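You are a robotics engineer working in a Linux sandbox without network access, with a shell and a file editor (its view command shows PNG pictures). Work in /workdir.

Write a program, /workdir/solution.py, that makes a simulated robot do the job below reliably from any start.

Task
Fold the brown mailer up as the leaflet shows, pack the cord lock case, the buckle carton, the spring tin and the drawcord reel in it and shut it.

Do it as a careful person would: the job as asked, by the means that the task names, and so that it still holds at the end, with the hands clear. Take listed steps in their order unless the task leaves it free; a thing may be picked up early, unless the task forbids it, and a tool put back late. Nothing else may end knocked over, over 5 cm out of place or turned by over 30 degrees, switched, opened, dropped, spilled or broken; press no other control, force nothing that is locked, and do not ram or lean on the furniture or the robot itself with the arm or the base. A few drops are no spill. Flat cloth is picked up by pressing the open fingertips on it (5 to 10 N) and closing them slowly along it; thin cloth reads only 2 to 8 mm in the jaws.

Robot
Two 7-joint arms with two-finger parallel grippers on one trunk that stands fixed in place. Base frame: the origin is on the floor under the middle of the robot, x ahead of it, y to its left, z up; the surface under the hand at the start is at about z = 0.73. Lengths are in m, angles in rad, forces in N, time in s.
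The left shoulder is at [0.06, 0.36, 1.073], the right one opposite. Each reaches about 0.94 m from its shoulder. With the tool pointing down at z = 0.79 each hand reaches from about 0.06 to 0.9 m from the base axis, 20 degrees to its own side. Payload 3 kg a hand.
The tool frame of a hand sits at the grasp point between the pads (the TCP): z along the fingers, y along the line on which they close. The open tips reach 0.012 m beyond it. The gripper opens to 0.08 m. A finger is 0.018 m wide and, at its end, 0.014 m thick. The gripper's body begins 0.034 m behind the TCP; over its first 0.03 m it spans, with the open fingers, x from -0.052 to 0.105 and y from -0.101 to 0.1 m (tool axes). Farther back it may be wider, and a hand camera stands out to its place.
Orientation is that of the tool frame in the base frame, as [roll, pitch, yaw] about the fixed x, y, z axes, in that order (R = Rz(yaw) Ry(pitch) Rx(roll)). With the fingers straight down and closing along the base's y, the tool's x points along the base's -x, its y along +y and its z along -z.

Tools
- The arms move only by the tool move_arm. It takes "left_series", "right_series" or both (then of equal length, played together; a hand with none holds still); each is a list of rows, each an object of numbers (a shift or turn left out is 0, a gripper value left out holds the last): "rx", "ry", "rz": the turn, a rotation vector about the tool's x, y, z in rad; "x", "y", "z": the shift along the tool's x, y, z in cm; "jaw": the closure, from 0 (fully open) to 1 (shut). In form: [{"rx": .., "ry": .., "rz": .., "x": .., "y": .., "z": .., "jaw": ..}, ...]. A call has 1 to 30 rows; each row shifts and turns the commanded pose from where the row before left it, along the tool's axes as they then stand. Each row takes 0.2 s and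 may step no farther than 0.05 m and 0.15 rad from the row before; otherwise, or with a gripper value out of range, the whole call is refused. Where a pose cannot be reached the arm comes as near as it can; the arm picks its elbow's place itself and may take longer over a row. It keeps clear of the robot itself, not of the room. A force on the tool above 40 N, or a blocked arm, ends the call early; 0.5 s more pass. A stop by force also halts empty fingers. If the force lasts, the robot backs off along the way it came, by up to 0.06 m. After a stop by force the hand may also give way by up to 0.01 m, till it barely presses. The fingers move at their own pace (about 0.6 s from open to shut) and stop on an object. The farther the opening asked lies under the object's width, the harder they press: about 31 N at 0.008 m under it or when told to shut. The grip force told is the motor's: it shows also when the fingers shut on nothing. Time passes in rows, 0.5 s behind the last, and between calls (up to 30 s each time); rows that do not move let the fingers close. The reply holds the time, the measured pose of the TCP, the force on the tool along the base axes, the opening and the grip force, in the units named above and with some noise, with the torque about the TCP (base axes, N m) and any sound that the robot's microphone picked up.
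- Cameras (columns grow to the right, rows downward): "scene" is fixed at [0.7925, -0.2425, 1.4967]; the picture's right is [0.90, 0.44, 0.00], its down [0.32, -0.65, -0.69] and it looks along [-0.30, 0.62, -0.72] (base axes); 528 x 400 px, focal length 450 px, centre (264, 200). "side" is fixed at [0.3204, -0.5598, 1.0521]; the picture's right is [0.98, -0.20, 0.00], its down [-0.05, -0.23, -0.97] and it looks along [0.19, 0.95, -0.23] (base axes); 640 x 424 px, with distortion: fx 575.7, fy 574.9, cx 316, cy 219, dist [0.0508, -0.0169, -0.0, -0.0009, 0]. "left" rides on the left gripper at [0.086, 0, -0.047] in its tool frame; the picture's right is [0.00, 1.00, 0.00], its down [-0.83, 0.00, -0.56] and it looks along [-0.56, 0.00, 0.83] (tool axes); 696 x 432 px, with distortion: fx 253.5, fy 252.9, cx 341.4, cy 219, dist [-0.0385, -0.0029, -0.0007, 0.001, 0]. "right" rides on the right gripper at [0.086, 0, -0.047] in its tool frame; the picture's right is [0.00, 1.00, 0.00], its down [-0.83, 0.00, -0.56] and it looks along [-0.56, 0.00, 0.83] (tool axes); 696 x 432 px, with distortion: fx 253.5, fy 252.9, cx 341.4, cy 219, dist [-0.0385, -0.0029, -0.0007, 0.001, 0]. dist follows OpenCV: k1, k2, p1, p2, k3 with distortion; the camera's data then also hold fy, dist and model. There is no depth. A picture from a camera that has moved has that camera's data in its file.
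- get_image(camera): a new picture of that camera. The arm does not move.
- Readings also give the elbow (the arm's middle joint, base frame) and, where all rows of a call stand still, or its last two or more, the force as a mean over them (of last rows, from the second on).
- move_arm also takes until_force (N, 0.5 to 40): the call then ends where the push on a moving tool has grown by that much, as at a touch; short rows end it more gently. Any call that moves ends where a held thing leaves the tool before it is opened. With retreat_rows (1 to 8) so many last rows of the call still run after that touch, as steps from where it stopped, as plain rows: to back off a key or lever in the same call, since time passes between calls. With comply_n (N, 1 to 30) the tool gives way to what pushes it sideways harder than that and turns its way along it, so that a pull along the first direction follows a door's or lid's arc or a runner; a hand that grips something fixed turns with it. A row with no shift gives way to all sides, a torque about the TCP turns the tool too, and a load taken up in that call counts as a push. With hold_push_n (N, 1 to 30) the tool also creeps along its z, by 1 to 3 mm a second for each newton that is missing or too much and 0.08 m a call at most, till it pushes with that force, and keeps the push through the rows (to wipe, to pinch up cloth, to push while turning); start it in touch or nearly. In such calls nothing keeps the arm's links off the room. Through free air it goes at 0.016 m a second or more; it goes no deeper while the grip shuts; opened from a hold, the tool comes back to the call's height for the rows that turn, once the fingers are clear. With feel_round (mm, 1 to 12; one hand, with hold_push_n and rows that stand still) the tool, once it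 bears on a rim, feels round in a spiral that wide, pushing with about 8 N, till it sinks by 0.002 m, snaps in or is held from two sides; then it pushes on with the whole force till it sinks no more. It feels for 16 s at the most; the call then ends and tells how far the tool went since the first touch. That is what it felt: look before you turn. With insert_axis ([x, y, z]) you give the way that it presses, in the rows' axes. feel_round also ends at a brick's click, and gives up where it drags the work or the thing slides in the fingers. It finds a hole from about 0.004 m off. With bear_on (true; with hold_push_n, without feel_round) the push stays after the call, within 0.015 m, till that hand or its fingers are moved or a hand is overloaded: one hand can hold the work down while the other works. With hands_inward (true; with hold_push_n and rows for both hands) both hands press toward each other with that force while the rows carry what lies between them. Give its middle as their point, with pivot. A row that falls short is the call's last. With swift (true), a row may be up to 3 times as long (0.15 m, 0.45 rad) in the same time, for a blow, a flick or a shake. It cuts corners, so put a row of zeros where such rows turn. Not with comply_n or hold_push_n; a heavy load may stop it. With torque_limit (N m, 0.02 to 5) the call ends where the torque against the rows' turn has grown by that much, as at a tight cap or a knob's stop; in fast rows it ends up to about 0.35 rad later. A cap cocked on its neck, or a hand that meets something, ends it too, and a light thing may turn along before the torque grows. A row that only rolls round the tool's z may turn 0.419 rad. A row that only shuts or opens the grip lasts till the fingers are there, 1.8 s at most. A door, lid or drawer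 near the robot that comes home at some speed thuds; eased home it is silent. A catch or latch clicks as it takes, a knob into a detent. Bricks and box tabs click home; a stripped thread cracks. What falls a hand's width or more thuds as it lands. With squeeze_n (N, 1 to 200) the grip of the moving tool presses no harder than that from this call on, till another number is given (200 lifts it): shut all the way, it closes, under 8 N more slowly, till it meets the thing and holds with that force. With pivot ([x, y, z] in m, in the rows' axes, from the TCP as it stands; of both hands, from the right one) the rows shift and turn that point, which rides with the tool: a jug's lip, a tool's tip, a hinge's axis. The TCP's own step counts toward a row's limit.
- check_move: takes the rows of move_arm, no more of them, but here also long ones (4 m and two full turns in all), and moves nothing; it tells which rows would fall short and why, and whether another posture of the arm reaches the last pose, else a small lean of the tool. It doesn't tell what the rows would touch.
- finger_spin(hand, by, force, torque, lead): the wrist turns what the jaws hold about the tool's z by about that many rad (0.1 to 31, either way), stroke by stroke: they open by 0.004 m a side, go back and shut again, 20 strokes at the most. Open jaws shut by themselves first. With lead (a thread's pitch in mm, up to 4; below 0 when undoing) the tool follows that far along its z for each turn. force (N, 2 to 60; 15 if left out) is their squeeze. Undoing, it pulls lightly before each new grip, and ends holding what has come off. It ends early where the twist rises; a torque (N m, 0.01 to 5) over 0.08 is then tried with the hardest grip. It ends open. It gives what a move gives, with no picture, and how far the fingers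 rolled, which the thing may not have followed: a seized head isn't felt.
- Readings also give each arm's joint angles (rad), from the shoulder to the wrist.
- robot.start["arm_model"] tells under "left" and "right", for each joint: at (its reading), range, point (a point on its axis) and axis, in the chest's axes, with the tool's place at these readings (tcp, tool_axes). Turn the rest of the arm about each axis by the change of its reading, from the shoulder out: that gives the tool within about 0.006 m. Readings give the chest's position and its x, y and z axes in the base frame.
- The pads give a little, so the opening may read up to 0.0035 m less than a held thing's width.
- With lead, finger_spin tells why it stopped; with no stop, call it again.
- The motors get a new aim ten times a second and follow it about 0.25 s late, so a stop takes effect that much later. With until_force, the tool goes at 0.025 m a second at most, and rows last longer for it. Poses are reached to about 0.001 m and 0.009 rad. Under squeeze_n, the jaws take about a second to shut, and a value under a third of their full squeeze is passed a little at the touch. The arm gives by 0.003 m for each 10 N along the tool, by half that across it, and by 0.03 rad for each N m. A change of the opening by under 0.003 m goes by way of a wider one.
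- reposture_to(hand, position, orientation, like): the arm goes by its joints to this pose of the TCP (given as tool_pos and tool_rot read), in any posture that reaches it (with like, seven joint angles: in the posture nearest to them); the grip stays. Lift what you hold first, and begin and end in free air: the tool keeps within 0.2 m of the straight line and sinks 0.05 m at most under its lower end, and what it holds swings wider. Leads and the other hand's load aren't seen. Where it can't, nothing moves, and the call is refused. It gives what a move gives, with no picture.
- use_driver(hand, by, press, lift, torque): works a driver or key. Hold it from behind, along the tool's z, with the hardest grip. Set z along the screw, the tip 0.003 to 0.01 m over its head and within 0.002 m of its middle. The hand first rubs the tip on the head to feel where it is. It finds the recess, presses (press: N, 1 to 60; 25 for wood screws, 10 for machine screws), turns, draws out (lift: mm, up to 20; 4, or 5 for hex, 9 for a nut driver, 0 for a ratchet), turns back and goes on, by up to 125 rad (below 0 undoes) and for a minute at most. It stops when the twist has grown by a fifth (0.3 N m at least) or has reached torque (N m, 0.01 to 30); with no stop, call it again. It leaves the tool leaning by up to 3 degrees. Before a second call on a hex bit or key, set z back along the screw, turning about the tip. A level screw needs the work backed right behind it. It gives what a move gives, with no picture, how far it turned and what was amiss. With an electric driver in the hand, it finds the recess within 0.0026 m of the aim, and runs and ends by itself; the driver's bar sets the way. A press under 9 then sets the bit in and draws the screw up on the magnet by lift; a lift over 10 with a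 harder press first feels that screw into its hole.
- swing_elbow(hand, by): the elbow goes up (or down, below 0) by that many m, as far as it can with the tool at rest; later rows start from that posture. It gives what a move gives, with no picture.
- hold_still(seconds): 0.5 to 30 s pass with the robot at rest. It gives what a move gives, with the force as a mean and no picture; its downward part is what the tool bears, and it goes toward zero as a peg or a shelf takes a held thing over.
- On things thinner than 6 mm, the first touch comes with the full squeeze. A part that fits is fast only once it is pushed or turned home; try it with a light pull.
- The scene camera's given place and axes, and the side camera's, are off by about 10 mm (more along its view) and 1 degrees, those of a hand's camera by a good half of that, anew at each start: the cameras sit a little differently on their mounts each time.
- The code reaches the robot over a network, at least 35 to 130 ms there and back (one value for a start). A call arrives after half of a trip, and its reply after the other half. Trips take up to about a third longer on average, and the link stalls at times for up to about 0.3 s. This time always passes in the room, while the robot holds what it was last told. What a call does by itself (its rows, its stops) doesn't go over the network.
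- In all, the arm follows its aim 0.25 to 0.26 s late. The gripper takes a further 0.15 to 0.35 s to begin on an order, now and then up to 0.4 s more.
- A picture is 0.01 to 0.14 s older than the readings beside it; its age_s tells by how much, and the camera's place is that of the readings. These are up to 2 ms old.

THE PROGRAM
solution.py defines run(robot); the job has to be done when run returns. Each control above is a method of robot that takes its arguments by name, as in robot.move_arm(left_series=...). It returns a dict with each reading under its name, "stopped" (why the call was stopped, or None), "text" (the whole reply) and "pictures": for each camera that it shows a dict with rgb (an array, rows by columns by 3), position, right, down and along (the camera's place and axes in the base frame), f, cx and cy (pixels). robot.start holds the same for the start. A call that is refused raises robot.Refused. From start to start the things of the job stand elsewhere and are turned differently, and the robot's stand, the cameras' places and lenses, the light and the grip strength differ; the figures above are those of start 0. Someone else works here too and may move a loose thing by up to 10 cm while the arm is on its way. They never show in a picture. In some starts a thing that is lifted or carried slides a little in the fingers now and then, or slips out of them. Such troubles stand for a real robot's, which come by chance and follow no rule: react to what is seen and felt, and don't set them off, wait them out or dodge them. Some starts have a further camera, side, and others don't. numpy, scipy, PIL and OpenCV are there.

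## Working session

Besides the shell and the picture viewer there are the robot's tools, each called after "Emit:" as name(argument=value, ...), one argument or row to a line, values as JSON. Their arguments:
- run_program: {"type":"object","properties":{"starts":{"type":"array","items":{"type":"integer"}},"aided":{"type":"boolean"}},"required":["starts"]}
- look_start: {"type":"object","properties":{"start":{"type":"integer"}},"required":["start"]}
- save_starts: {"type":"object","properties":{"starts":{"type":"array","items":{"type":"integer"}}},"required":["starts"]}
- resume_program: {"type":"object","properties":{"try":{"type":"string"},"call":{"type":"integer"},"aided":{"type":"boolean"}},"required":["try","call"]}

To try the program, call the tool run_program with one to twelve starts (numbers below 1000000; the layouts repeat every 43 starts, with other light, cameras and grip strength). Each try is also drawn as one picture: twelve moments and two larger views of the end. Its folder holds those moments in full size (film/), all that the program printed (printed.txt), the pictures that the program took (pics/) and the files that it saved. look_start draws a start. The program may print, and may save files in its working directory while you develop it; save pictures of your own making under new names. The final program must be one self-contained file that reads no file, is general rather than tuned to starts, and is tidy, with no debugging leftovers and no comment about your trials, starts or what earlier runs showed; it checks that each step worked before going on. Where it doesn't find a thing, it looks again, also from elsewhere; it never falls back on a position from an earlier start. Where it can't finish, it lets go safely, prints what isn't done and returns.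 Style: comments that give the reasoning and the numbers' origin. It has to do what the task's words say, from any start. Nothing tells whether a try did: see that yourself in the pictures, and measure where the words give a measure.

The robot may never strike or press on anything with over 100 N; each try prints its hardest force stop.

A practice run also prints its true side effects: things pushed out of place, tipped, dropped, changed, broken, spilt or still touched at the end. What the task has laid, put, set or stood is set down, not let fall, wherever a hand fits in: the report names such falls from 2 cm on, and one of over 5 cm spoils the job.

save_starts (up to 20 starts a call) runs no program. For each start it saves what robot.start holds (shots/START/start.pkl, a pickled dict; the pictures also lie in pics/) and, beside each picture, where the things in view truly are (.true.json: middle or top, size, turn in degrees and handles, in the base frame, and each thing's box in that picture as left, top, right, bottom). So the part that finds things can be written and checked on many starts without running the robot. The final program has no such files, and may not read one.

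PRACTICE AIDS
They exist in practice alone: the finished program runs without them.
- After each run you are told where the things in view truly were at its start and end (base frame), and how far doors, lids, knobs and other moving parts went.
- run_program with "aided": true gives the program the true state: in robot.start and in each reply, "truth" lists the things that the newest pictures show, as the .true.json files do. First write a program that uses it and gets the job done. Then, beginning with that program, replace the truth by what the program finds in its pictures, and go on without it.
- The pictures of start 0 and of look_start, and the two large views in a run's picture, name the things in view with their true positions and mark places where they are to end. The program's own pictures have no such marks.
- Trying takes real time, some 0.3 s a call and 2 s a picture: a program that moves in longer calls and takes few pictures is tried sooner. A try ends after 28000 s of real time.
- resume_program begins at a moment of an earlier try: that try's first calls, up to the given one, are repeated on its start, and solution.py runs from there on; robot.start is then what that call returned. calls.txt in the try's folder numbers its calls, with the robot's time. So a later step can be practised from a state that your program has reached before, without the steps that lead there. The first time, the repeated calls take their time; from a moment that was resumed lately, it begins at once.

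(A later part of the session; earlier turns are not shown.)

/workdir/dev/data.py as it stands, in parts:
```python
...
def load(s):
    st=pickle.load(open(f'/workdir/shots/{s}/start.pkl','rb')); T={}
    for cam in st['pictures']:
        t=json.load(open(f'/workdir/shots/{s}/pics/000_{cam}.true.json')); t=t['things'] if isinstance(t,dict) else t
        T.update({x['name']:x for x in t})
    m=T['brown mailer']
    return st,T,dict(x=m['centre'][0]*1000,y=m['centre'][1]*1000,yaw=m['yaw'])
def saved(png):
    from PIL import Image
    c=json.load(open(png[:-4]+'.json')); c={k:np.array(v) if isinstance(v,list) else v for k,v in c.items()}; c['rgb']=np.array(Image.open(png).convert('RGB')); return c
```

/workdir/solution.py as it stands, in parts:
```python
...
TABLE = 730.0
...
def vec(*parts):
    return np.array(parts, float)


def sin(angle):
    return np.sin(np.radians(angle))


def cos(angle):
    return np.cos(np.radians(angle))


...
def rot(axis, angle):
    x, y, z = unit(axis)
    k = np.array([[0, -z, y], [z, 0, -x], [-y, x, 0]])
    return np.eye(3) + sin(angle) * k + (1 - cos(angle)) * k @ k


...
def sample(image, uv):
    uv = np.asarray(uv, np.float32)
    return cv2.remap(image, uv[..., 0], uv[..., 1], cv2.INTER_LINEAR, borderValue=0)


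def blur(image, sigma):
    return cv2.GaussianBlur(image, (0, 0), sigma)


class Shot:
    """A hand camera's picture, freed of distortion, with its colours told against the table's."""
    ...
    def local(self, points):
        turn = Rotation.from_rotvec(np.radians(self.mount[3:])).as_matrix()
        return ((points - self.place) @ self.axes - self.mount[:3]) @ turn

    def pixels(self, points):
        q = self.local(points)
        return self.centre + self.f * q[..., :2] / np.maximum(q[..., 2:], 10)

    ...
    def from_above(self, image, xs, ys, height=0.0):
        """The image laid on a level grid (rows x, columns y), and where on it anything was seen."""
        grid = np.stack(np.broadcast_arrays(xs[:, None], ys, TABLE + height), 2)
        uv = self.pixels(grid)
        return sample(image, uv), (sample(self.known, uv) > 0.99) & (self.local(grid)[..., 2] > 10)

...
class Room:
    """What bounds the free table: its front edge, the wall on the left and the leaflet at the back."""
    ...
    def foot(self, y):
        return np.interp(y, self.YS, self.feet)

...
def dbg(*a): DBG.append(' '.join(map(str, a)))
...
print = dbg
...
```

```bash
cd /workdir && cat src/a_geo.py; sed -n 1,75p src/b_see.py
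```

```text
import re
from contextlib import suppress

import cv2
import numpy as np
from scipy.spatial.transform import Rotation

# ---------------------------------------------------------------- geometry
# Lengths are in mm and angles in degrees; only the robot's calls use m and rad.
# A pose is (position, rotation matrix); a waypoint may add the jaws' opening.

X, Y, Z = np.eye(3)
TABLE = 730.0


class Trouble(Exception):
    """A step's check failed; the step is let go of and tried again."""


class OutOfReach(Trouble):
    """No posture follows the way; it may help to set the mailer more exactly in its place."""


def vec(*parts):
    return np.array(parts, float)


def sin(angle):
    return np.sin(np.radians(angle))


def cos(angle):
    return np.cos(np.radians(angle))


def wrap(angle):
    return (angle + 180) % 360 - 180


def unit(v):
    return np.asarray(v, float) / np.linalg.norm(v)


def rot(axis, angle):
    x, y, z = unit(axis)
    k = np.array([[0, -z, y], [z, 0, -x], [-y, x, 0]])
    return np.eye(3) + sin(angle) * k + (1 - cos(angle)) * k @ k


def axes(along, closing):
    """Tool axes from the way the fingers point and the line on which they close."""
    z = unit(along)
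    y = unit(closing - z * (closing @ z))
    return np.column_stack([np.cross(y, z), y, z])


def down(camera):
    """Fingers straight down, with the hand's camera on the given side."""
    return axes(-Z, np.cross(-Z, camera))


def lean(toward, angle):
    """Tips the top of the hand toward a level direction."""
    return rot(np.cross(Z, toward), angle)


def upright(R):
    """R, turned the shortest way till the fingers point down, but by 45 degrees at most."""
    axis = np.cross(R[:, 2], -Z)
    size = np.linalg.norm(axis)
    return R if size < 1e-6 else rot(axis, min(45, np.degrees(np.arctan2(size, -R[2, 2])))) @ R


def between(a, b, step, turn, least=1):
    """Evenly spaced poses after a, up to b, at most step mm and turn rad apart."""
    (p, R), (q, Q) = a[:2], b[:2]
    spin = Rotation.from_matrix(R.T @ Q).as_rotvec()
    n = max(least, int(np.ceil(max(np.linalg.norm(q - p) / step, np.linalg.norm(spin) / turn) - 1e-6)))
    return [(p + (q - p) * i / n, R @ Rotation.from_rotvec(spin * i / n).as_matrix()) for i in range(1, n + 1)]


def moved(waypoint, x=0, y=0, z=0):
    return (waypoint[0] + vec(x, y, z), *waypoint[1:])


def backed_off(waypoint):
    """60 mm back along the fingers, and a little higher."""
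    p, R = waypoint[:2]
    return p + 10 * Z - 60 * R[:, 2], R


def on_side(side, way):
    """Waypoints written for the mailer's right side (+1), mirrored for its left (-1)."""
    S = np.diag([side, 1.0, 1.0])
    return [(S @ w[0], S @ w[1] @ np.diag([1.0, side, 1.0]), *w[2:]) for w in way]


def touching(point, R, spot, opening=None):
    """The waypoint at which the hand's own `spot` (tool axes) lies at `point`."""
    return point - R @ vec(*spot), R, opening


def gap(balls, others):
    """The least distance to the other balls, for each set of balls; balls are (centres, radii)."""
    (centres, radii), (places, sizes) = balls, others
    places = places.reshape(-1, 3)
    squares = (centres ** 2).sum(2)[:, :, None] + (places ** 2).sum(1) - 2 * centres @ places.T
    return (np.sqrt(np.maximum(squares, 0)) - radii[:, None] - np.resize(sizes, len(places))).min((1, 2))


# ---------------------------------------------------------------- the mailer
# Mailer frame: origin under the middle of the base, x along the base's long side,
# y toward the lid. The outline was measured in pictures of the flat blank; the card
# is 3 mm thick and its creases lie in its middle plane.

HALF_CARD = 1.5


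def both_halves(half):
    return half + [(-x, y) for x, y in reversed(half)]


def panel_table():
    """name: (panel it hangs on, way out from its crease, crease's distance, flat outline)."""
    panels = {
        'base': (None, -Y, -55.5, both_halves([(93.4, -55.5), (93.4, 55.5)])),
        'front': ('base', -Y, 55.5, both_halves([(0, -102.5), (8, -106), (11, -113), (90, -113), (90, -55.5)])),
        'back': ('base', Y, 55.5, both_halves([(90, 55.5), (90, 113.5)])),
        'lid': ('back', Y, 113.5, both_halves([(82, 113.5), (82, 221.1)])),
        'tuck': ('lid', Y, 221.1, both_halves([(76.7, 221.1), (76.7, 253), (73, 263), (65, 270.5), (55, 272.5)])),
    }
    ear = [(90, 58.5), (140, 58.5), (140, 96), (116, 110), (90, 110.7)]
    inner = [(158.1, 52.3), (213, 49.7), (213, 42), (216, 37), (216, 21), (213, 15)]
    wing = [(82, 115), (100, 124), (110, 133), (120, 146), (130, 163), (130, 197.5), (82, 214.7)]
    for name, s in (('left', -1), ('right', 1)):
        for part, parent, crease, outline in (
                ('front ear', 'front', 90, [(x, -y) for x, y in ear]),
                ('back ear', 'back', 90, ear),
                ('outer wall', 'base', 93.4, [(93.4, -56.5), (151.3, -56.5), (151.3, 56.5), (93.4, 56.5)]),
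                ('wall top', name + ' outer wall', 151.3, [(151.3, -53), (158.1, -53), (158.1, 53), (151.3, 53)]),
                ('inner wall', name + ' wall top', 158.1, inner + [(x, -y) for x, y in reversed(inner)]),
                ('wing', 'lid', 82, wing)):
            panels[f'{name} {part}'] = (parent, s * X, crease, [(s * x, y) for x, y in outline])
    return panels


PANELS = panel_table()


def placed(state):
    """Each panel's rotation and shift from the flat blank to the base frame.

    A state holds the mailer's 'x', 'y' and 'yaw', and the angle of each crease that is bent.
    The base's own angle is how far the lid's weight has rocked it back, about the back crease.
    """
    frames = {None: (rot(Z, state['yaw']), vec(state['x'], state['y'], TABLE))}
    for name, (parent, out, crease, _) in PANELS.items():
        R, t = frames[parent]
        if state.get(name):
            bend, hinge = rot(np.cross(out, Z), state[name]), crease * out + HALF_CARD * Z
            R, t = R @ bend, t + R @ (hinge - bend @ hinge)
        frames[name] = R, t
    del frames[None]
    return frames


def panel_points(spacing=None):
    """Each panel's corners, or points along its edges, on both faces of the card."""
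    points = {}
    for name, (*_, outline) in PANELS.items():
        a = np.array(outline, float)
        if spacing:
            edges = zip(a, np.roll(a, -1, 0))
            a = np.array([p + (q - p) * (i + 0.5) / n for p, q in edges
                          for n in [int(np.linalg.norm(q - p) / spacing)] for i in range(n)])
        points[name] = np.vstack([np.c_[a, np.full(len(a), z)] for z in (0, 2 * HALF_CARD)])
    return points


def in_room(points, state):
    """Points given for each panel, as one array in the base frame."""
    return np.vstack([points[name] @ R.T + t for name, (R, t) in placed(state).items()])


# ---------------------------------------------------------------- seeing

CORNERS, EDGE_POINTS = panel_points(), panel_points(spacing=5)
PANEL_ENDS = np.cumsum([len(corners) for corners in CORNERS.values()])[:-1]


def sample(image, uv):
    uv = np.asarray(uv, np.float32)
    return cv2.remap(image, uv[..., 0], uv[..., 1], cv2.INTER_LINEAR, borderValue=0)


def blur(image, sigma):
    return cv2.GaussianBlur(image, (0, 0), sigma)


class Shot:
    """A hand camera's picture, freed of distortion, with its colours told against the table's."""

    def __init__(self, picture, mount, casts, hiding):
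        # mount: the camera's offset from its given place (3 shifts, 3 turns); calibration updates it.
        # casts: the colour cast as each of this camera's pictures told it; this one's is added.
        self.mount = mount
        self.place = np.array(picture['position']) * 1000
        self.axes = np.column_stack([picture[k] for k in ('right', 'down', 'along')])
        self.f = vec(picture['f'], picture.get('fy', picture['f']))
        self.centre = vec(picture['cx'], picture['cy'])
        K = np.array([[self.f[0], 0, self.centre[0]], [0, self.f[1], self.centre[1]], [0, 0, 1]])
        rgb = cv2.undistort(np.float32(picture['rgb']), K, np.array(picture.get('dist', np.zeros(5)), float))
        self.known = np.float32(rgb.sum(2) > 0)
        for centre, radius in hiding:
            self.hide(centre, radius)
        # Log colour ratios are the same in sun and shade. Most of a picture is grey table or wall, so its 35th
        # percentile of yellowness is the colour cast. The median outvotes pictures filled by something else.
        red, green, blue = np.moveaxis(np.log(blur(rgb, 0.7) + 4), 2, 0)
        self.light = (red + green + blue) / 3
        yellow, rosy = (red + green) / 2 - blue, red - green
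        cast = np.percentile(yellow[self.known > 0], 35)
        casts.append((cast, np.median(rosy[np.abs(yellow - cast) < 0.05])))
        self.yellow, self.rosy = np.array([yellow, rosy]) - np.median(casts, axis=0)[:, None, None]
        # The card is 0.30 yellower than the table and 0.16 rosier; red and orange things are far rosier.
        self.brown = np.float32(np.clip((self.yellow - 0.05) / 0.2, 0, 1) * (self.rosy < 0.42))
        self.votes = cv2.resize((2 * self.brown - 1) * self.known, None, fx=0.5, fy=0.5, interpolation=cv2.INTER_AREA)

    def local(self, points):
        turn = Rotation.from_rotvec(np.radians(self.mount[3:])).as_matrix()
        return ((points - self.place) @ self.axes - self.mount[:3]) @ turn

    def pixels(self, points):
        q = self.local(points)
        return self.centre + self.f * q[..., :2] / np.maximum(q[..., 2:], 10)

    def hide(self, centre, radius):
        """Marks what a ball of the robot covers as unknown."""
        q = self.local(centre)
        if q[2] > radius / 2:
            across = unit(np.cross(q, X))
            angles = np.arange(0, 360, 30)[:, None]
            rim = q + radius * (cos(angles) * across + sin(angles) * np.cross(unit(q), across))
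            uv = self.centre + self.f * rim[:, :2] / np.maximum(rim[:, 2:], 5)
            cv2.fillConvexPoly(self.known, cv2.convexHull(np.int32(uv)), 0)

    def from_above(self, image, xs, ys, height=0.0):
        """The image laid on a level grid (rows x, columns y), and where on it anything was seen."""
        grid = np.stack(np.broadcast_arrays(xs[:, None], ys, TABLE + height), 2)
        uv = self.pixels(grid)
        return sample(image, uv), (sample(self.known, uv) > 0.99) & (self.local(grid)[..., 2] > 10)

    def silhouette(self, corners, scale):
        """The mailer's silhouette, from its corners in the base frame, at `scale` times the picture's size."""
        mask = np.zeros([int(n * scale) for n in self.known.shape], np.uint8)
        uv = np.int32(np.round(16 * ((self.pixels(corners) + 0.5) * scale - 0.5)))
        for panel in np.split(uv, PANEL_ENDS):
            for face in np.split(panel, 2):
```

```bash
cd /workdir && sed -n 80,140p dev/mock2.py; cat dev/data.py; cat dev/mock3.py | head -50; grep -h "room " runs/090_start227/dbg.txt | cut -c1-200; ls runs/*/log.pkl | wc -l
```

```text
                a=s.arm[hand]; b=a.balls(q); f=sys._getframe(1)
                while f.f_code.co_name in('approach','pinch'): f=f.f_back
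                D=np.linalg.norm(b[0][:,:,None]-others[0][0],axis=3)-b[1][:,None]-others[1]; sl=np.minimum(q-a.low,a.high-q)
                print('      swing',f.f_code.co_name,hand,f'{c:.0f} n{len(q)} slack {sl.min():.2f}@',*np.unravel_index(sl.argmin(),sl.shape),f'q6 {np.abs(q[:,5]).min():.2f} jump {np.abs(np.diff(q,axis=0)).max():.2f} own {a.own_clearance(b).min():.0f}@{a.own_clearance(b).argmin()} room {s.room.clearance(b).min():.0f}@{s.room.clearance(b).argmin()} gap {D.min():.0f}@',*np.unravel_index(D.argmin(),D.shape),q[0],q[len(q)//2])
        super().swing(hand,way,leave_room)
    def shot(s,hand,picture=None): return super().shot(hand,s.robot.st['pictures'][hand]) if s.robot.t==0 else s.first[hand]
    def look(s,hands,doubt=None):
        for h in hands: s.set_frame(h,s.state)
    def spot(s,name,shots,area):
        if name not in s.items: t=s.robot.T[name]; s.items[name]=dict(x=t['centre'][0]*1000,y=t['centre'][1]*1000,yaw=0 if is_round(name) else t['yaw'])
        return True
    def width(s,hand):
        f=sys._getframe(1); return f.f_locals['grasp'][1] if 'grasp' in f.f_locals else 9.4 if f.f_code.co_name=='seat_wall' else super().width(hand)
still_pinched=lambda *a:None
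_shift=shift_item
def shift_item(bot,name,swept): bot.shifts+=name[0]; return _shift(bot,name,swept)
if os.environ.get('X'): exec(open(os.environ['X']).read())
for n in [int(a) for a in sys.argv[1:] if a!='-v']:
    r=Mock(n); bot=r.bot=Bot(r); bot.first={h:bot.shot(h) for h in OTHER}; bot.shifts=''; r.low={}
    find_blank=lambda shots:r.m; fine_fit=lambda *a:(r.m,1); o=''; t0=time.time()
    for i,(name,step) in enumerate(STEPS[:int(os.environ.get('LAST',99))+1]):
        (i==8 and bot.expect({'left outer wall':30})); r.reset(); r.step=i; t=r.t; c=time.time()
        if os.environ.get('FROM') and i==int(os.environ['FROM'].split(':')[1]):
            import pickle; m=pickle.load(open(f"/workdir/runs/{os.environ['FROM'].split(':')[0]}/log.pkl",'rb'))['marks'][i]; bot.room.__dict__=m['room']
            for k in('state','items','place','first_place','high'): setattr(bot,k,m[k])
            print(bot.state)
        if os.environ.get('CURL') and i in(7,8): bot.expect(wall_angles('right' if i==7 else 'left',42,52,62))
        if os.environ.get('CURL') and i==16: bot.expect({'lid':55,'back':88})
        try: step(bot)
        except Trouble as e:
            o+=f' !!{i} {e}'
            if VERB: print(bot.items,bot.room.wall,bot.room.edge); import traceback; print([(f.name,f.lineno) for f in traceback.extract_tb(e.__traceback__)],r.q)
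            break
        for k,v in r.near.items(): print('     ',k,v)
        if VERB: print(i,name,f'sim {r.t-t:.0f} cpu {time.time()-c:.1f} cost {r.cost:.1f} gap {r.g:.0f} room {r.c:.0f} slack {r.slack:.2f} jump {r.jump:.2f}')
        bad=(f'c{r.cost:.0f}'*int(r.cost>10)+f'g{r.g:.0f}'*int(r.g<12)+f'r{r.c:.0f}'*int(r.c<5 and i>0)+f's{r.slack:.2f}'*int(r.slack<.03)+f'j{r.jump:.1f}'*int(r.jump>.6)+f'E{r.swung}'*int(r.swung>0)+f'RING{r.ring}'*int(r.ring[0]<-4))
        if bad: o+=f' {i}:{bad}'
    bot.place=bot.place or ROOM; bot.first_place=bot.first_place or ROOM; print(n,f"X{bot.first_place['x']:.0f}/{bot.place['x']:.0f} Y{bot.place['y']:.0f} sim {r.t:.0f} cpu {time.time()-t0:.0f} [{bot.shifts}]",getattr(bot,'info',''),o,flush=True)
    for k,v in r.low.items():
        if k[1] not in('pick','shift_item','put_in'): v=np.array(v); print('    ',k,v.min(0).round(),v.max(0).round())
import pickle,json,numpy as np
def load(s):
    st=pickle.load(open(f'/workdir/shots/{s}/start.pkl','rb')); T={}
    for cam in st['pictures']:
        t=json.load(open(f'/workdir/shots/{s}/pics/000_{cam}.true.json')); t=t['things'] if isinstance(t,dict) else t
        T.update({x['name']:x for x in t})
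    m=T['brown mailer']
    return st,T,dict(x=m['centre'][0]*1000,y=m['centre'][1]*1000,yaw=m['yaw'])
def saved(png):
    from PIL import Image
    c=json.load(open(png[:-4]+'.json')); c={k:np.array(v) if isinstance(v,list) else v for k,v in c.items()}; c['rgb']=np.array(Image.open(png).convert('RGB')); return c
"""kinematics-only check of src/ over the layouts: mock2.py [-v] starts..."""
import sys,glob,time,os
os.environ['OMP_NUM_THREADS']=os.environ['OPENBLAS_NUM_THREADS']='1'
from data import *
exec(compile(''.join(open(f.replace('/workdir/src/g_','/tmp/g_')).read() for f in sorted(glob.glob('/workdir/src/[a-z]_*.py'))),'/workdir/solution.py','exec'))
cv2.setNumThreads(1)
np.set_printoptions(precision=1,suppress=True,linewidth=200)
VERB='-v' in sys.argv
class Mock:
    class Refused(Exception): pass
    def __init__(s,n):
        s.st,s.T,s.m=load(n); st=s.st; s.arm={h:Arm(st['arm_model'][h],st['chest position'],st['chest axes']) for h in OTHER}
        s.q={h:np.array([st[h+'_joint angles']]) for h in OTHER}; s.w={h:.08 for h in OTHER}; s.t=0; s.cmd={h:[x[0] for x in s.arm[h].forward(s.q[h])[:2]] for h in OTHER}
        s.start=dict(st,**s.reply()); s.reset(); s.bot=None
    def reset(s): s.near={}; s.g=s.c=999; s.cost=0; s.slack=9; s.jump=0
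    def reply(s):
        r=dict(stopped=None,text='click click',clock=s.t)
        for h,a in s.arm.items():
            p,R,_,_=a.forward(s.q[h]); r.update({h+'_tool_pos':p[0]/1000,h+'_tool_rot':Rotation.from_matrix(R[0]).as_euler('xyz'),h+'_ft_force':[0,0,0],h+'_width':s.w[h],h+'_joint angles':s.q[h][0]})
        return r
    def check(s):
        B={h:s.arm[h].balls(s.q[h]) for h in OTHER}; g=gap(B['left'],B['right'])[0]; c=min(s.bot.room.clearance(b)[0] for b in B.values())
        s.g=min(s.g,g); s.c=min(s.c,c); s.slack=min(s.slack,*[np.minimum(s.q[h]-a.low,a.high-s.q[h]).min() for h,a in s.arm.items()])
        if VERB and min(g,c)<0:
            f=sys._getframe(1)
            while f.f_code.co_name in('go','grip','shift','rise','together','move_arm','reposture_to','swing','approach'): f=f.f_back
            key=(f.f_code.co_name,f.f_lineno,'arm' if g<c else 'room'); b=B['left']; wl=s.bot.room.wall-b[0][0,:,1]-b[1]
            D=np.linalg.norm(B['left'][0][0][:,None]-B['right'][0][0],axis=2)-b[1][:,None]-b[1]
            if min(g,c)<s.near.get(key,(0,))[0]: s.near[key]=(round(min(g,c)),tuple(map(int,np.unravel_index(D.argmin(),D.shape))) if g<c else ('wall',int(wl.argmin()),round(wl.min())),s.q['left'][0],s.q['right'][0])
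    def move_arm(s,left_series=None,right_series=None,**kw):
        S={h:x for h,x in(('left',left_series),('right',right_series)) if x}
        for i in range(max(map(len,S.values()))):
            for h,x in S.items():
                row=x[i]; p,R=s.cmd[h]; d=np.array([row.get(c,0) for c in'xyz'])*10; rv=[row.get('r'+c,0) for c in'xyz']
                assert np.linalg.norm(d)<=50 and np.linalg.norm(rv)<=.15
                s.cmd[h]=p+R@d,R@Rotation.from_rotvec(rv).as_matrix(); q,_=s.arm[h].solve(s.q[h],*s.cmd[h],10); s.jump=max(s.jump,np.abs(q-s.q[h]).max()); s.q[h]=q
                if 'jaw' in row: s.w[h]=.08*(1-row['jaw'])
            s.t+=.2; s.check()
        s.t+=.6; return s.reply()
    def reposture_to(s,hand,position,orientation,like):
        s.cmd[hand]=np.array(position)*1000,Rotation.from_euler('xyz',orientation).as_matrix(); q0=s.q[hand]; q1,_=s.arm[hand].solve(np.array([like]),*s.cmd[hand],10)
        for u in np.linspace(0,1,12): s.q[hand]=q0+(q1-q0)*u; s.check()
        s.t+=3; s.cost=max(s.cost,s.bot.lastcost); return s.reply()
    def hold_still(s,seconds): s.t+=seconds; return s.reply()
_Bot=Bot
class Bot(_Bot):
    def plan(s,*a): r=super().plan(*a); s.lastcost=r[1]; return r
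    def shot(s,hand,picture=None): return super().shot(hand,s.robot.st['pictures'][hand]) if s.robot.t==0 else s.first[hand]
    def look(s,hands,doubt=None):
        for h in hands: s.set_frame(h,s.state)
[14] room 254.0 650.0 728.0 {'x': np.float64(387.0), 'y': 130.0, 'yaw': -90} {'x': 490, 'y': 130.0, 'yaw': -90} {'left': array([ 4. ,  3.1,  2.2, -0. , -0.5,  0.3]), 'right': array([-1.7, -3.1,  1.1, 
[14] === 1 making room t=24 real 14
173
```

```bash
cd /workdir/dev && cat > top.py <<'P'
# top.py out.png pic... : views from above with the room model of LOG
import sys,glob,os,pickle
from data import *
exec(compile(''.join(open(f).read() for f in sorted(glob.glob('/workdir/src/[a-z]_*.py'))),'/workdir/solution.py','exec'))
L=pickle.load(open(os.environ['LOG'],'rb')); m=L['marks'][1]; room=Room.__new__(Room); room.__dict__=m['room']
xs,ys=np.arange(550,950,1.),np.arange(300,720,1.); ims=[]
for f in sys.argv[2:]:
    c=saved(f); s=Shot(c,L['mount']['left'],[],[]); v,_=s.from_above(np.float32(np.exp(s.light)),xs,ys,0); v=cv2.cvtColor(np.uint8(np.clip(v*1.4,0,255)),cv2.COLOR_GRAY2BGR)
    for j,y in enumerate(ys):
        i=int(room.foot(y)-xs[0])
        if 0<=i<len(xs): v[i,j]=(0,0,255)
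    for x,y,z in room.leaflet: cv2.circle(v,(int(y-ys[0]),int(x-xs[0])),2,(0,255,0),-1)
    v[:,int(room.wall-ys[0])]=(255,0,0); v[::50,::3]=255; v[::3,::50]=255
    ims.append(v[::-1,::-1])
cv2.imwrite(sys.argv[1],np.hstack(ims))
P
LOG=../runs/090_start227/log.pkl python3 top.py /tmp/m0.png ../runs/089_start227/pics/{372,389,392,405}_left.png
```

```text
(no output)
```

View /tmp/m0.png

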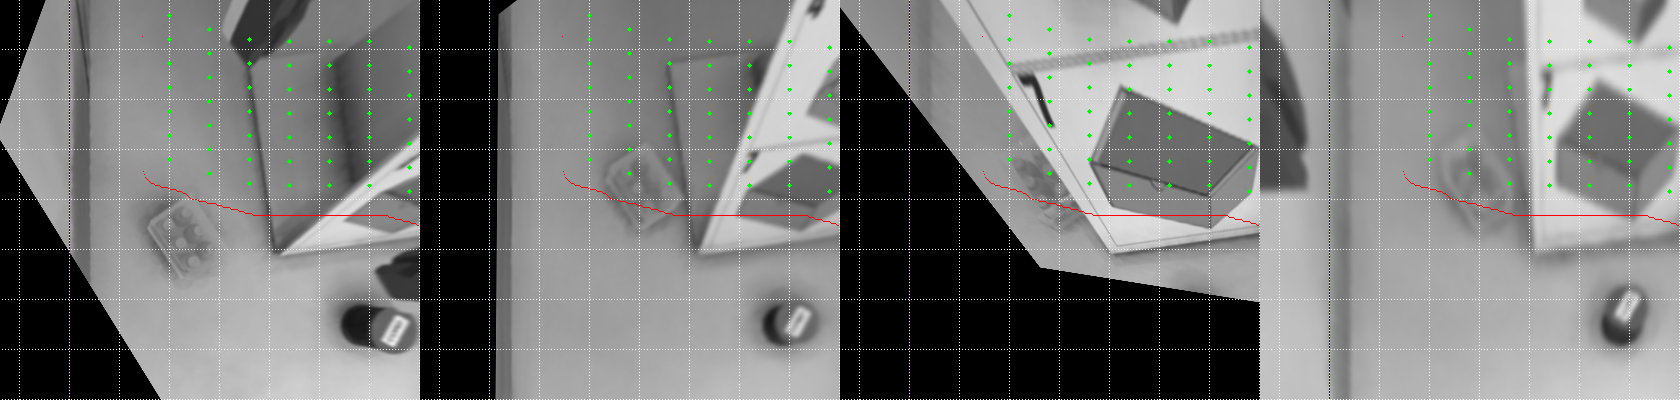

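```bash
cd /workdir/dev && cat > leaf1.py <<'P'
import sys,glob,os,pickle
from data import *
exec(compile(''.join(open(f).read() for f in sorted(glob.glob('/workdir/src/[a-z]_*.py'))),'/workdir/solution.py','exec'))
from scipy.optimize import minimize
L=pickle.load(open('../runs/090_start227/log.pkl','rb'))
fs=[f'../runs/089_start227/pics/{n}_left.png' for n in (380,383,389,405,398,385)]+sorted(glob.glob('../runs/089_start227/pics/0[01]?_[lr]*.png'))[2:10]
S=[Shot(saved(f),L['mount']['left' if 'left' in f else 'right'],[],[]) for f in fs]
def warp(s,img,p,us,vs):
    R=rot(Z,p[2]); P=vec(p[0],p[1],TABLE)+(us[None,:,None]*-Y+vs[:,None,None]*vec(sin(p[3]),0,cos(p[3])))@R.T
    uv=s.pixels(P); return sample(np.float32(img),uv),(sample(s.known,uv)>.99)&(s.local(P)[...,2]>10)
us,vs=np.arange(10,340,3.),np.arange(10,330,3.)
def cost(p):
    W=[warp(s,s.brown,p,us,vs) for s in S]; V=np.array([blur(w[0],1) for w in W]); K=np.array([w[1] for w in W]); m=(V*K).sum(0)/np.maximum(1,K.sum(0))
    return (((V-m)*K)**2).sum()/(((V)*K)**2).sum()
p0=vec(695,440,8,31)
r=minimize(lambda q:cost([q[0],440,q[1],q[2]]),[695,8,31],method='Nelder-Mead',options=dict(initial_simplex=[[695,8,31],[705,8,31],[695,11,31],[695,8,37]],xatol=.1,fatol=1e-5)); print(r.x,r.fun)
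p=[r.x[0],440,*r.x[1:]]
us,vs=np.arange(-40,440,1.5),np.arange(-30,480,1.5); ims=[]
for s in S:
    v=np.uint8(np.clip(warp(s,np.exp(s.light),p,us,vs)[0]*1.2,0,255)); v[np.abs((vs+1)%100-1)<.8,::3]=255; v[::3,np.abs((us+1)%100-1)<.8]=255; ims.append(v[::-1])
ims+= [ims[0]*0]*(15-len(ims))
cv2.imwrite('/tmp/m0.png',np.vstack([np.hstack(ims[i:i+5]) for i in (0,5,10)]))
P
python3 leaf1.py
```

```text
[690.13007404  10.02880443  28.40713436] 0.18157822839020665
```

View /tmp/m0.png

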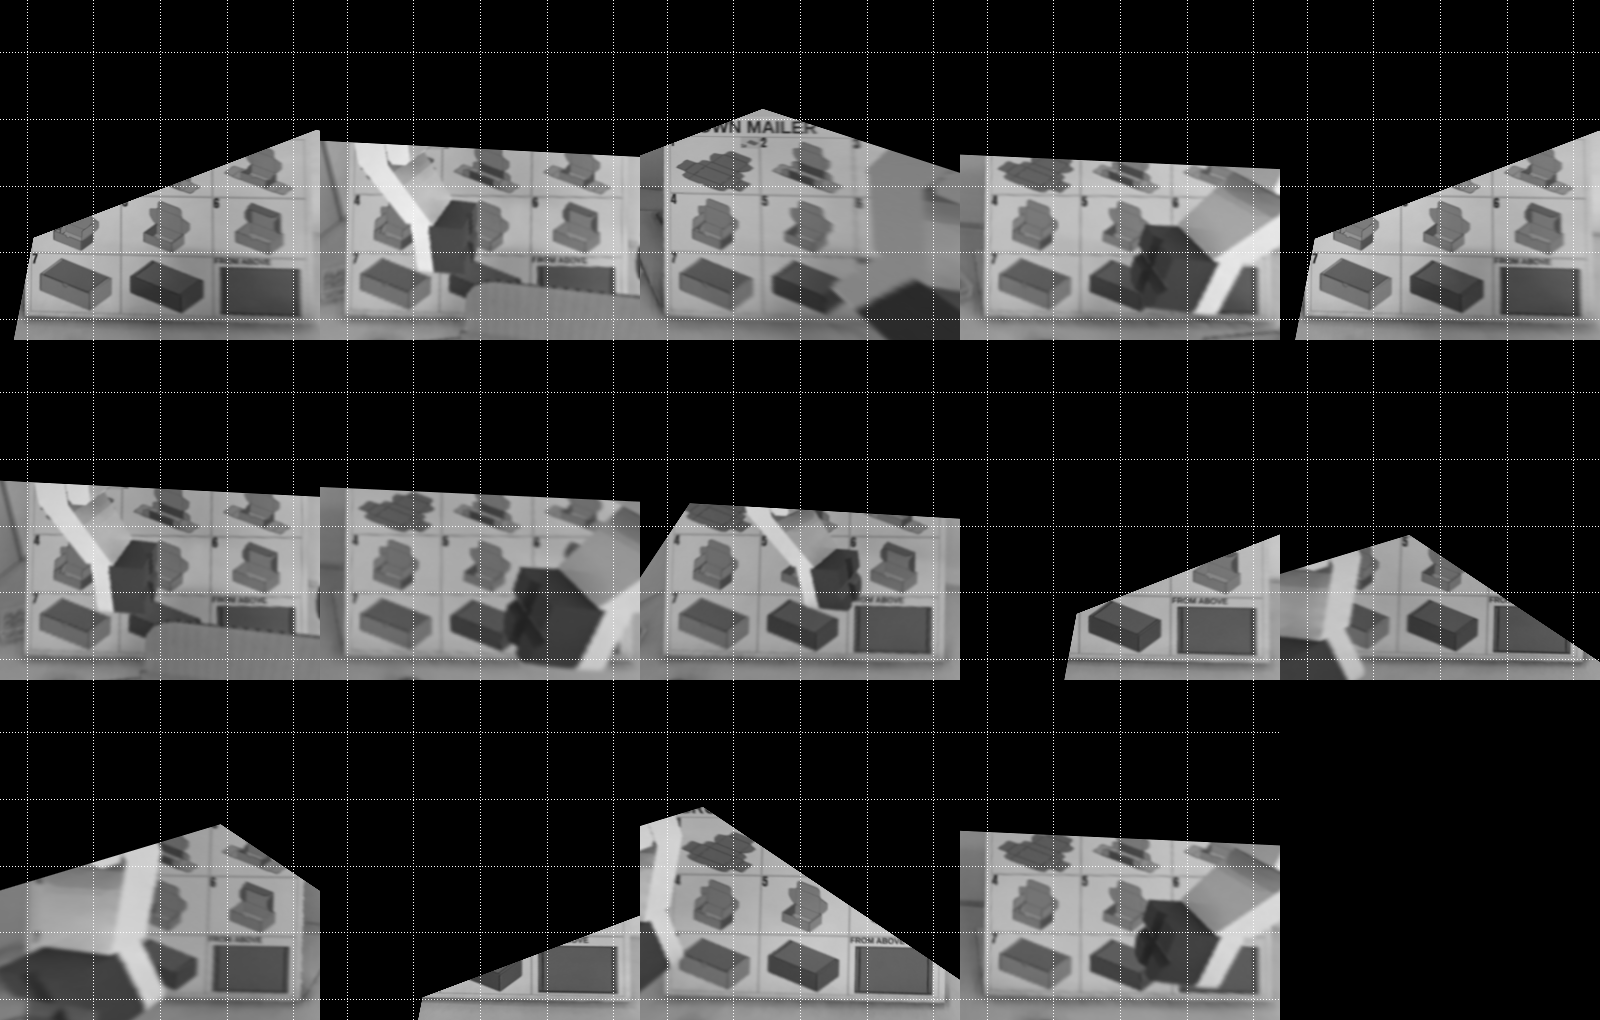

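```bash
cd /workdir && sed -n 75,135p src/b_see.py; grep -n "foot\|leaflet\|feet" src/[d-h]*.py | cut -c1-190; python3 - <<'P'
import glob,os,pickle
best={}
for f in sorted(glob.glob('/workdir/runs/*/log.pkl')):
    d=os.path.dirname(f); n=int(d.split('start')[1].split('_')[0]) if 'start' in d else -1
    try: L=pickle.load(open(f,'rb'))
    except Exception: continue
    if 1 in L['marks'] and len(L['taken'])>=8 and '=== 0' in open(d+'/dbg.txt').read(): best[n%43]=d.split('/')[-1]
print(len(best),best)
pickle.dump(best,open('/workdir/dev/best.pkl','wb'))
P
```

```text
            for face in np.split(panel, 2):
                cv2.fillPoly(mask, [face], 1, shift=4)
        return mask

    def on_mailer(self, state, xs, ys, height, margin=7):
        """Where on a level grid the picture shows the mailer, or lies within margin / 2 pixels of it."""
        mask = cv2.dilate(self.silhouette(in_room(CORNERS, state), 1), np.ones((margin, margin)))
        return self.from_above(np.float32(mask), xs, ys, height)[0] > 0.1

    def edge_gaps(self, state, reach):
        """For the model's edge points on its silhouette: which they are, their outward normals,
        how many pixels farther out the brown ends, and whether a clean edge was there at all."""
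        drawn = np.float32(self.silhouette(in_room(CORNERS, state), 3))
        drawn = blur(cv2.resize(drawn, self.known.shape[::-1], interpolation=cv2.INTER_AREA), 1.0)
        uv = self.pixels(in_room(EDGE_POINTS, state))[None]
        normals = -np.column_stack([sample(cv2.Sobel(drawn, -1, *d), uv)[0] for d in ((1, 0), (0, 1))]) / 8
        slope = np.linalg.norm(normals, axis=1)
        which = np.flatnonzero((slope > 0.25) & (sample(drawn, uv)[0] < 0.8))
        if not len(which):
            return which, np.zeros((0, 2)), np.zeros(0), np.zeros(0, bool)
        normals = normals[which] / slope[which, None]
        lines = uv[0, which, None] + np.arange(-reach, reach + 0.5)[:, None] * normals[:, None]
        model, seen = sample(drawn, lines), sample(self.brown, lines)
        usable = (sample(self.known, lines).min(1) > 0.99) & (model[:, 0] > 0.9) & (model[:, -1] < 0.1)
        inside, outside = seen[:, :1], seen[:, -1:]
        # The area under a step tells where the step is, whatever the blur.
        gaps = ((seen - outside) / np.maximum(inside - outside, 0.1) - model).sum(1)
        clean = (inside[:, 0] > 0.7) & (outside[:, 0] < 0.35)
        return which[usable], normals[usable], gaps[usable], clean[usable]


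def overlap(shots, state):
    """Brown pixels inside the model's silhouette, less those that aren't brown."""
    corners = in_room(CORNERS, state)
    return sum(float(shot.votes[shot.silhouette(corners, 0.5) > 0].sum()) for shot in shots)


def changed(state, key, change):
    """No crease rests at over 100 degrees, even if it was pressed flat; beyond that, silhouettes deceive."""
    value = state.get(key, 0) + float(change)
    return {**state, key: min(value, 100) if key in PANELS else value}


def rough_fit(shots, state, steps, halvings):
    """Climbs to the best overlap, one value at a time; steps gives each value's first step."""
    best = overlap(shots, state)
    for level in range(halvings):
        climbing = True
        while climbing:
            climbing = False
            for key, step in steps.items():
                for change in (step / 2 ** level, -step / 2 ** level):
                    trial = changed(state, key, change)
                    score = overlap(shots, trial)
                    if score > best + 1:
                        state, best, climbing = trial, score, True
                        break
    return state, best


def fine_fit(shots, state, spread, mounts=()):
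src/e_bot.py:190:    middle = np.minimum(middle, vec(min(510, bot.room.foot(middle[1]) - 200), 130, 0))  # within both arms' reach
src/e_bot.py:208:    # and the items their room. The arms have most play 490 mm ahead. Lying flat it needs 335 mm to the leaflet.
src/e_bot.py:210:    foot = bot.room.foot(y + vec(-130, -60, 0, 60, 130)).min()
src/e_bot.py:211:    x = min(max(490, bot.room.edge + 135), foot - 200)
src/e_bot.py:213:    bot.first_place = {**bot.place, 'x': min(max(420, bot.room.edge + 35), foot - 335)}
src/f_items.py:36:    """How much room the hand has at this grasp: from the wall, the leaflet, the mailer, the other items
src/f_items.py:133:                if x < room.foot(y + vec(-50, 0, 50)).min() - 100), key=worth)
43 {1: '088_start216', 3: '088_start218', 10: '088_start225', 14: '073_start100', 18: '066_start61', 22: '073_start108', 4: '088_start219', 8: '088_start223', 20: '076_start192', 26: '074_start112', 15: '066_start58', 27: '076_start199', 36: '074_start122', 39: '075_start125', 41: '075_start127', 23: '090_start238', 11: '088_start226', 12: '090_start227', 13: '066_start56', 5: '088_start220', 6: '088_start221', 7: '088_start222', 9: '088_start224', 16: '066_start59', 17: '072_start103', 19: '076_start191', 2: '088_start217', 21: '076_start193', 24: '064_start24', 25: '076_start197', 28: '074_start114', 29: '076_start201', 30: '074_start116', 31: '074_start117', 32: '074_start118', 33: '076_start205', 34: '074_start120', 35: '074_start121', 37: '074_start123', 38: '075_start124', 40: '075_start126', 42: '075_start128', 0: '088_start215'}
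```

View /tmp/m0.png

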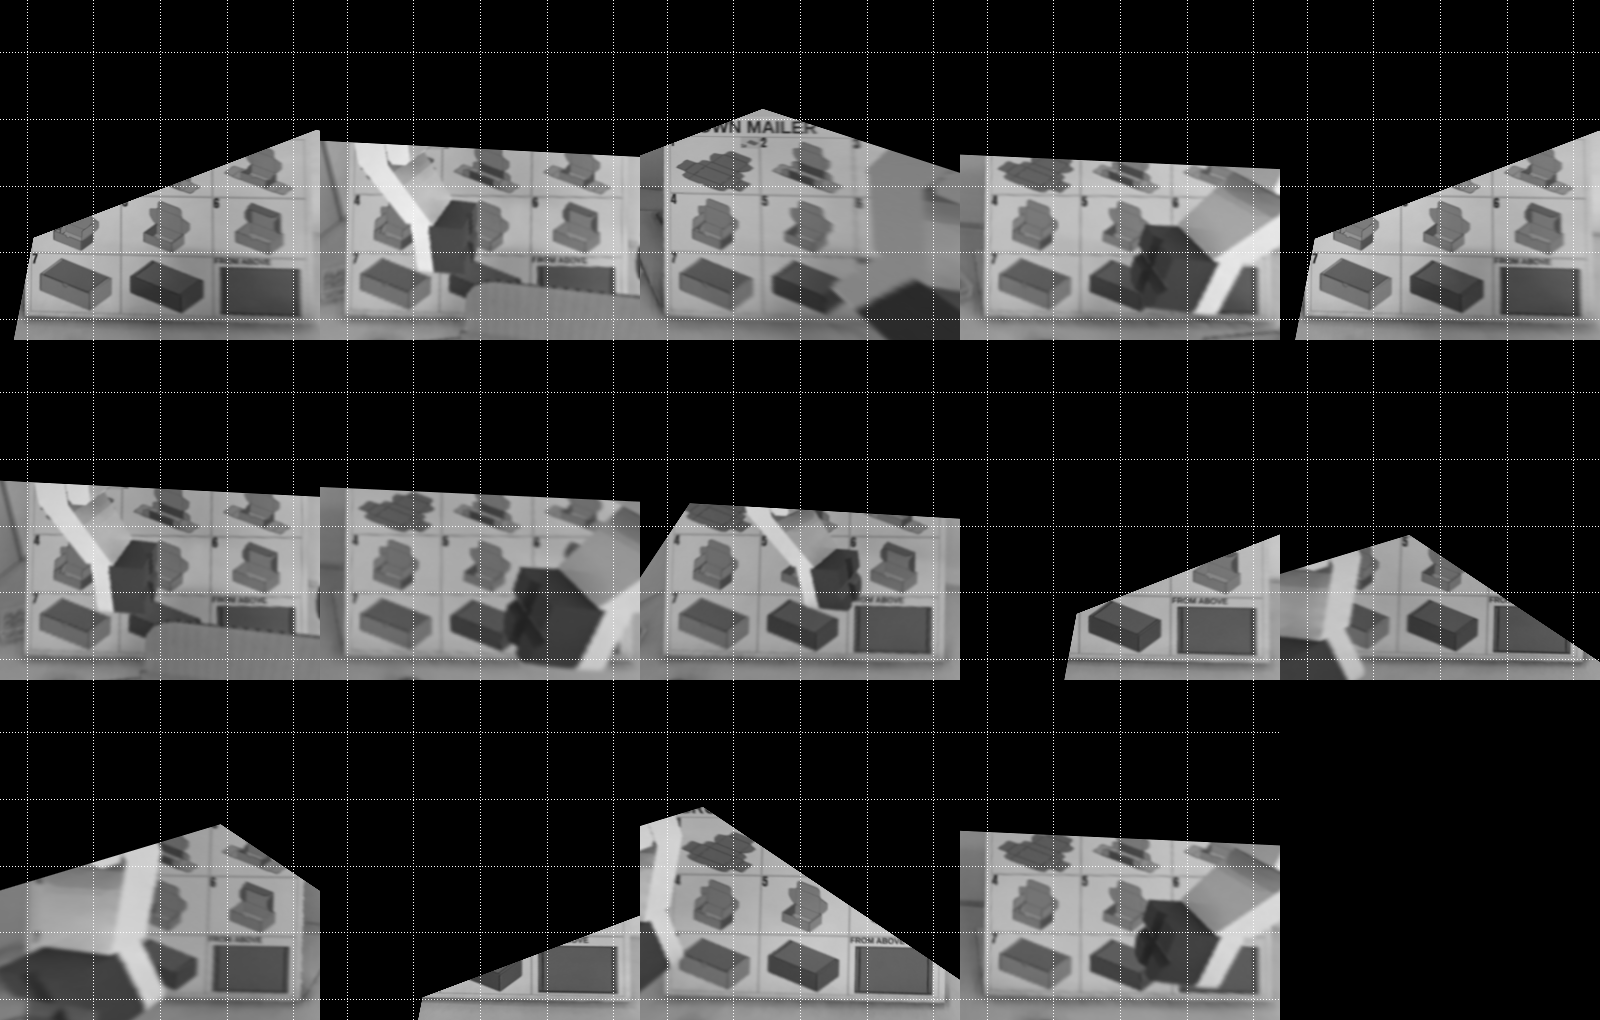

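```bash
cd /workdir/dev && python3 - <<'P'
import glob,os,pickle
best={}
for f in sorted(glob.glob('/workdir/runs/*/log.pkl')):
    d=os.path.dirname(f); n=int(d.split('start')[1].split('_')[0]) if 'start' in d else -1
    try: L=pickle.load(open(f,'rb'))
    except Exception: continue
    pics=[f for f in glob.glob(d+'/pics/*_[lr]*.png') if not f.split('/')[-1].startswith('000')]
    if 1 in L['marks'] and len(L['taken'])>=8 and '=== 0' in open(d+'/dbg.txt').read() and len(pics)>=len(L['taken']): best[n%43]=d.split('/')[-1]
print(len(best),sorted(set(range(43))-set(best)))
pickle.dump(best,open('/workdir/dev/best.pkl','wb'))
P
sed -i 's/p.map(one,range(43))/p.map(one,sorted(BEST))/; s/Pool(4)/Pool(2)/; s/ims+=\[ims\[0\]\*0\]\*2/ims+=[ims[0]*0]*(45-len(ims))/; s/pickle.dump(\[r\[2\] for r in R\]/pickle.dump({n:r[2] for n,r in zip(sorted(BEST),R)}/' leaf2.py; time python3 leaf2.py
```

```text
38 [13, 15, 16, 18, 24]
0 score 170 x 768 y 462 yaw 1.0 | x-edge 462 y-wall -192 mid 466 -402 old foot-true 2 t 0.6
1 score 169 x 762 y 362 yaw 1.0 | x-edge 458 y-wall -238 mid 462 -448 old foot-true 2 t 0.6
2 score 156 x 828 y 216 yaw 2.5 | x-edge 474 y-wall -336 mid 483 -546 old foot-true -1 t 0.6
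3 score 160 x 802 y 414 yaw 1.0 | x-edge 496 y-wall -286 mid 500 -496 old foot-true -4 t 0.6
4 score 195 x 806 y 248 yaw 0.5 | x-edge 450 y-wall -304 mid 452 -514 old foot-true 0 t 0.6
5 score 147 x 690 y 506 yaw 7.0 | x-edge 434 y-wall -146 mid 460 -354 old foot-true 4 t 0.6
6 score 187 x 752 y 388 yaw -2.0 | x-edge 496 y-wall -262 mid 489 -472 old foot-true 1 t 0.6
7 score 195 x 734 y 362 yaw 0.0 | x-edge 478 y-wall -290 mid 478 -500 old foot-true -2 t 0.6
8 score 186 x 778 y 410 yaw 1.5 | x-edge 474 y-wall -192 mid 479 -402 old foot-true 3 t 0.6
9 score 171 x 808 y 430 yaw -4.5 | x-edge 504 y-wall -172 mid 488 -381 old foot-true 0 t 0.6
10 score 202 x 736 y 388 yaw 1.0 | x-edge 482 y-wall -162 mid 486 -372 old foot-true -4 t 0.6
11 score 166 x 860 y 320 yaw -2.5 | x-edge 506 y-wall -230 mid 497 -440 old foot-true 9 t 0.6
12 score 189 x 696 y 448 yaw 6.5 | x-edge 442 y-wall -202 mid 466 -411 old foot-true 2 t 0.6
14 score 223 x 796 y 218 yaw -8.0 | x-edge 492 y-wall -336 mid 463 -544 old foot-true -11 t 0.6
17 score 196 x 860 y 346 yaw -9.0 | x-edge 508 y-wall -204 mid 475 -411 old foot-true 1 t 0.6
19 score 127 x 832 y 454 yaw 3.0 | x-edge 478 y-wall -194 mid 489 -404 old foot-true 5 t 0.7
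20 score 193 x 762 y 348 yaw -2.5 | x-edge 508 y-wall -304 mid 499 -514 old foot-true -3 t 0.6
21 score 193 x 752 y 324 yaw 3.0 | x-edge 446 y-wall -280 mid 457 -490 old foot-true -5 t 0.7
22 score 171 x 818 y 216 yaw 0.0 | x-edge 464 y-wall -336 mid 464 -546 old foot-true -4 t 0.6
23 score 135 x 854 y 308 yaw 8.5 | x-edge 448 y-wall -292 mid 479 -500 old foot-true 9 t 0.6
25 score 141 x 854 y 416 yaw -3.0 | x-edge 502 y-wall -234 mid 491 -444 old foot-true 5 t 0.6
26 score 211 x 770 y 376 yaw 0.5 | x-edge 466 y-wall -176 mid 468 -386 old foot-true -2 t 0.6
27 score 227 x 662 y 324 yaw 9.5 | x-edge 406 y-wall -278 mid 441 -485 old foot-true -9 t 0.6
28 score 195 x 854 y 298 yaw -9.0 | x-edge 500 y-wall -254 mid 467 -461 old foot-true -7 t 0.6
29 score 173 x 830 y 314 yaw 0.5 | x-edge 476 y-wall -236 mid 478 -446 old foot-true 8 t 0.6
30 score 193 x 728 y 360 yaw -6.5 | x-edge 472 y-wall -242 mid 448 -451 old foot-true -6 t 0.6
31 score 179 x 870 y 426 yaw -5.0 | x-edge 516 y-wall -176 mid 498 -385 old foot-true 2 t 0.6
32 score 161 x 872 y 354 yaw -9.5 | x-edge 518 y-wall -198 mid 483 -405 old foot-true -1 t 0.6
33 score 131 x 850 y 498 yaw -1.5 | x-edge 496 y-wall -150 mid 491 -360 old foot-true 1 t 0.6
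34 score 129 x 906 y 422 yaw -1.0 | x-edge 504 y-wall -178 mid 500 -388 old foot-true 4 t 0.6
35 score 211 x 824 y 370 yaw -6.0 | x-edge 518 y-wall -182 mid 496 -391 old foot-true -4 t 0.6
36 score 170 x 868 y 324 yaw -3.5 | x-edge 514 y-wall -226 mid 501 -436 old foot-true 3 t 0.6
37 score 157 x 850 y 332 yaw -1.0 | x-edge 494 y-wall -318 mid 490 -528 old foot-true 4 t 0.6
38 score 177 x 854 y 426 yaw 0.5 | x-edge 500 y-wall -174 mid 502 -384 old foot-true 6 t 0.6
39 score 199 x 710 y 398 yaw 4.5 | x-edge 456 y-wall -254 mid 472 -463 old foot-true -4 t 0.6
40 score 174 x 806 y 404 yaw -6.5 | x-edge 502 y-wall -144 mid 478 -353 old foot-true 4 t 0.6
41 score 148 x 772 y 476 yaw -6.5 | x-edge 518 y-wall -124 mid 494 -333 old foot-true -0 t 0.6
42 score 195 x 768 y 322 yaw -2.5 | x-edge 512 y-wall -226 mid 503 -436 old foot-true -5 t 0.6
real	0m17.743s
user	0m31.824s
sys	0m1.428s
```

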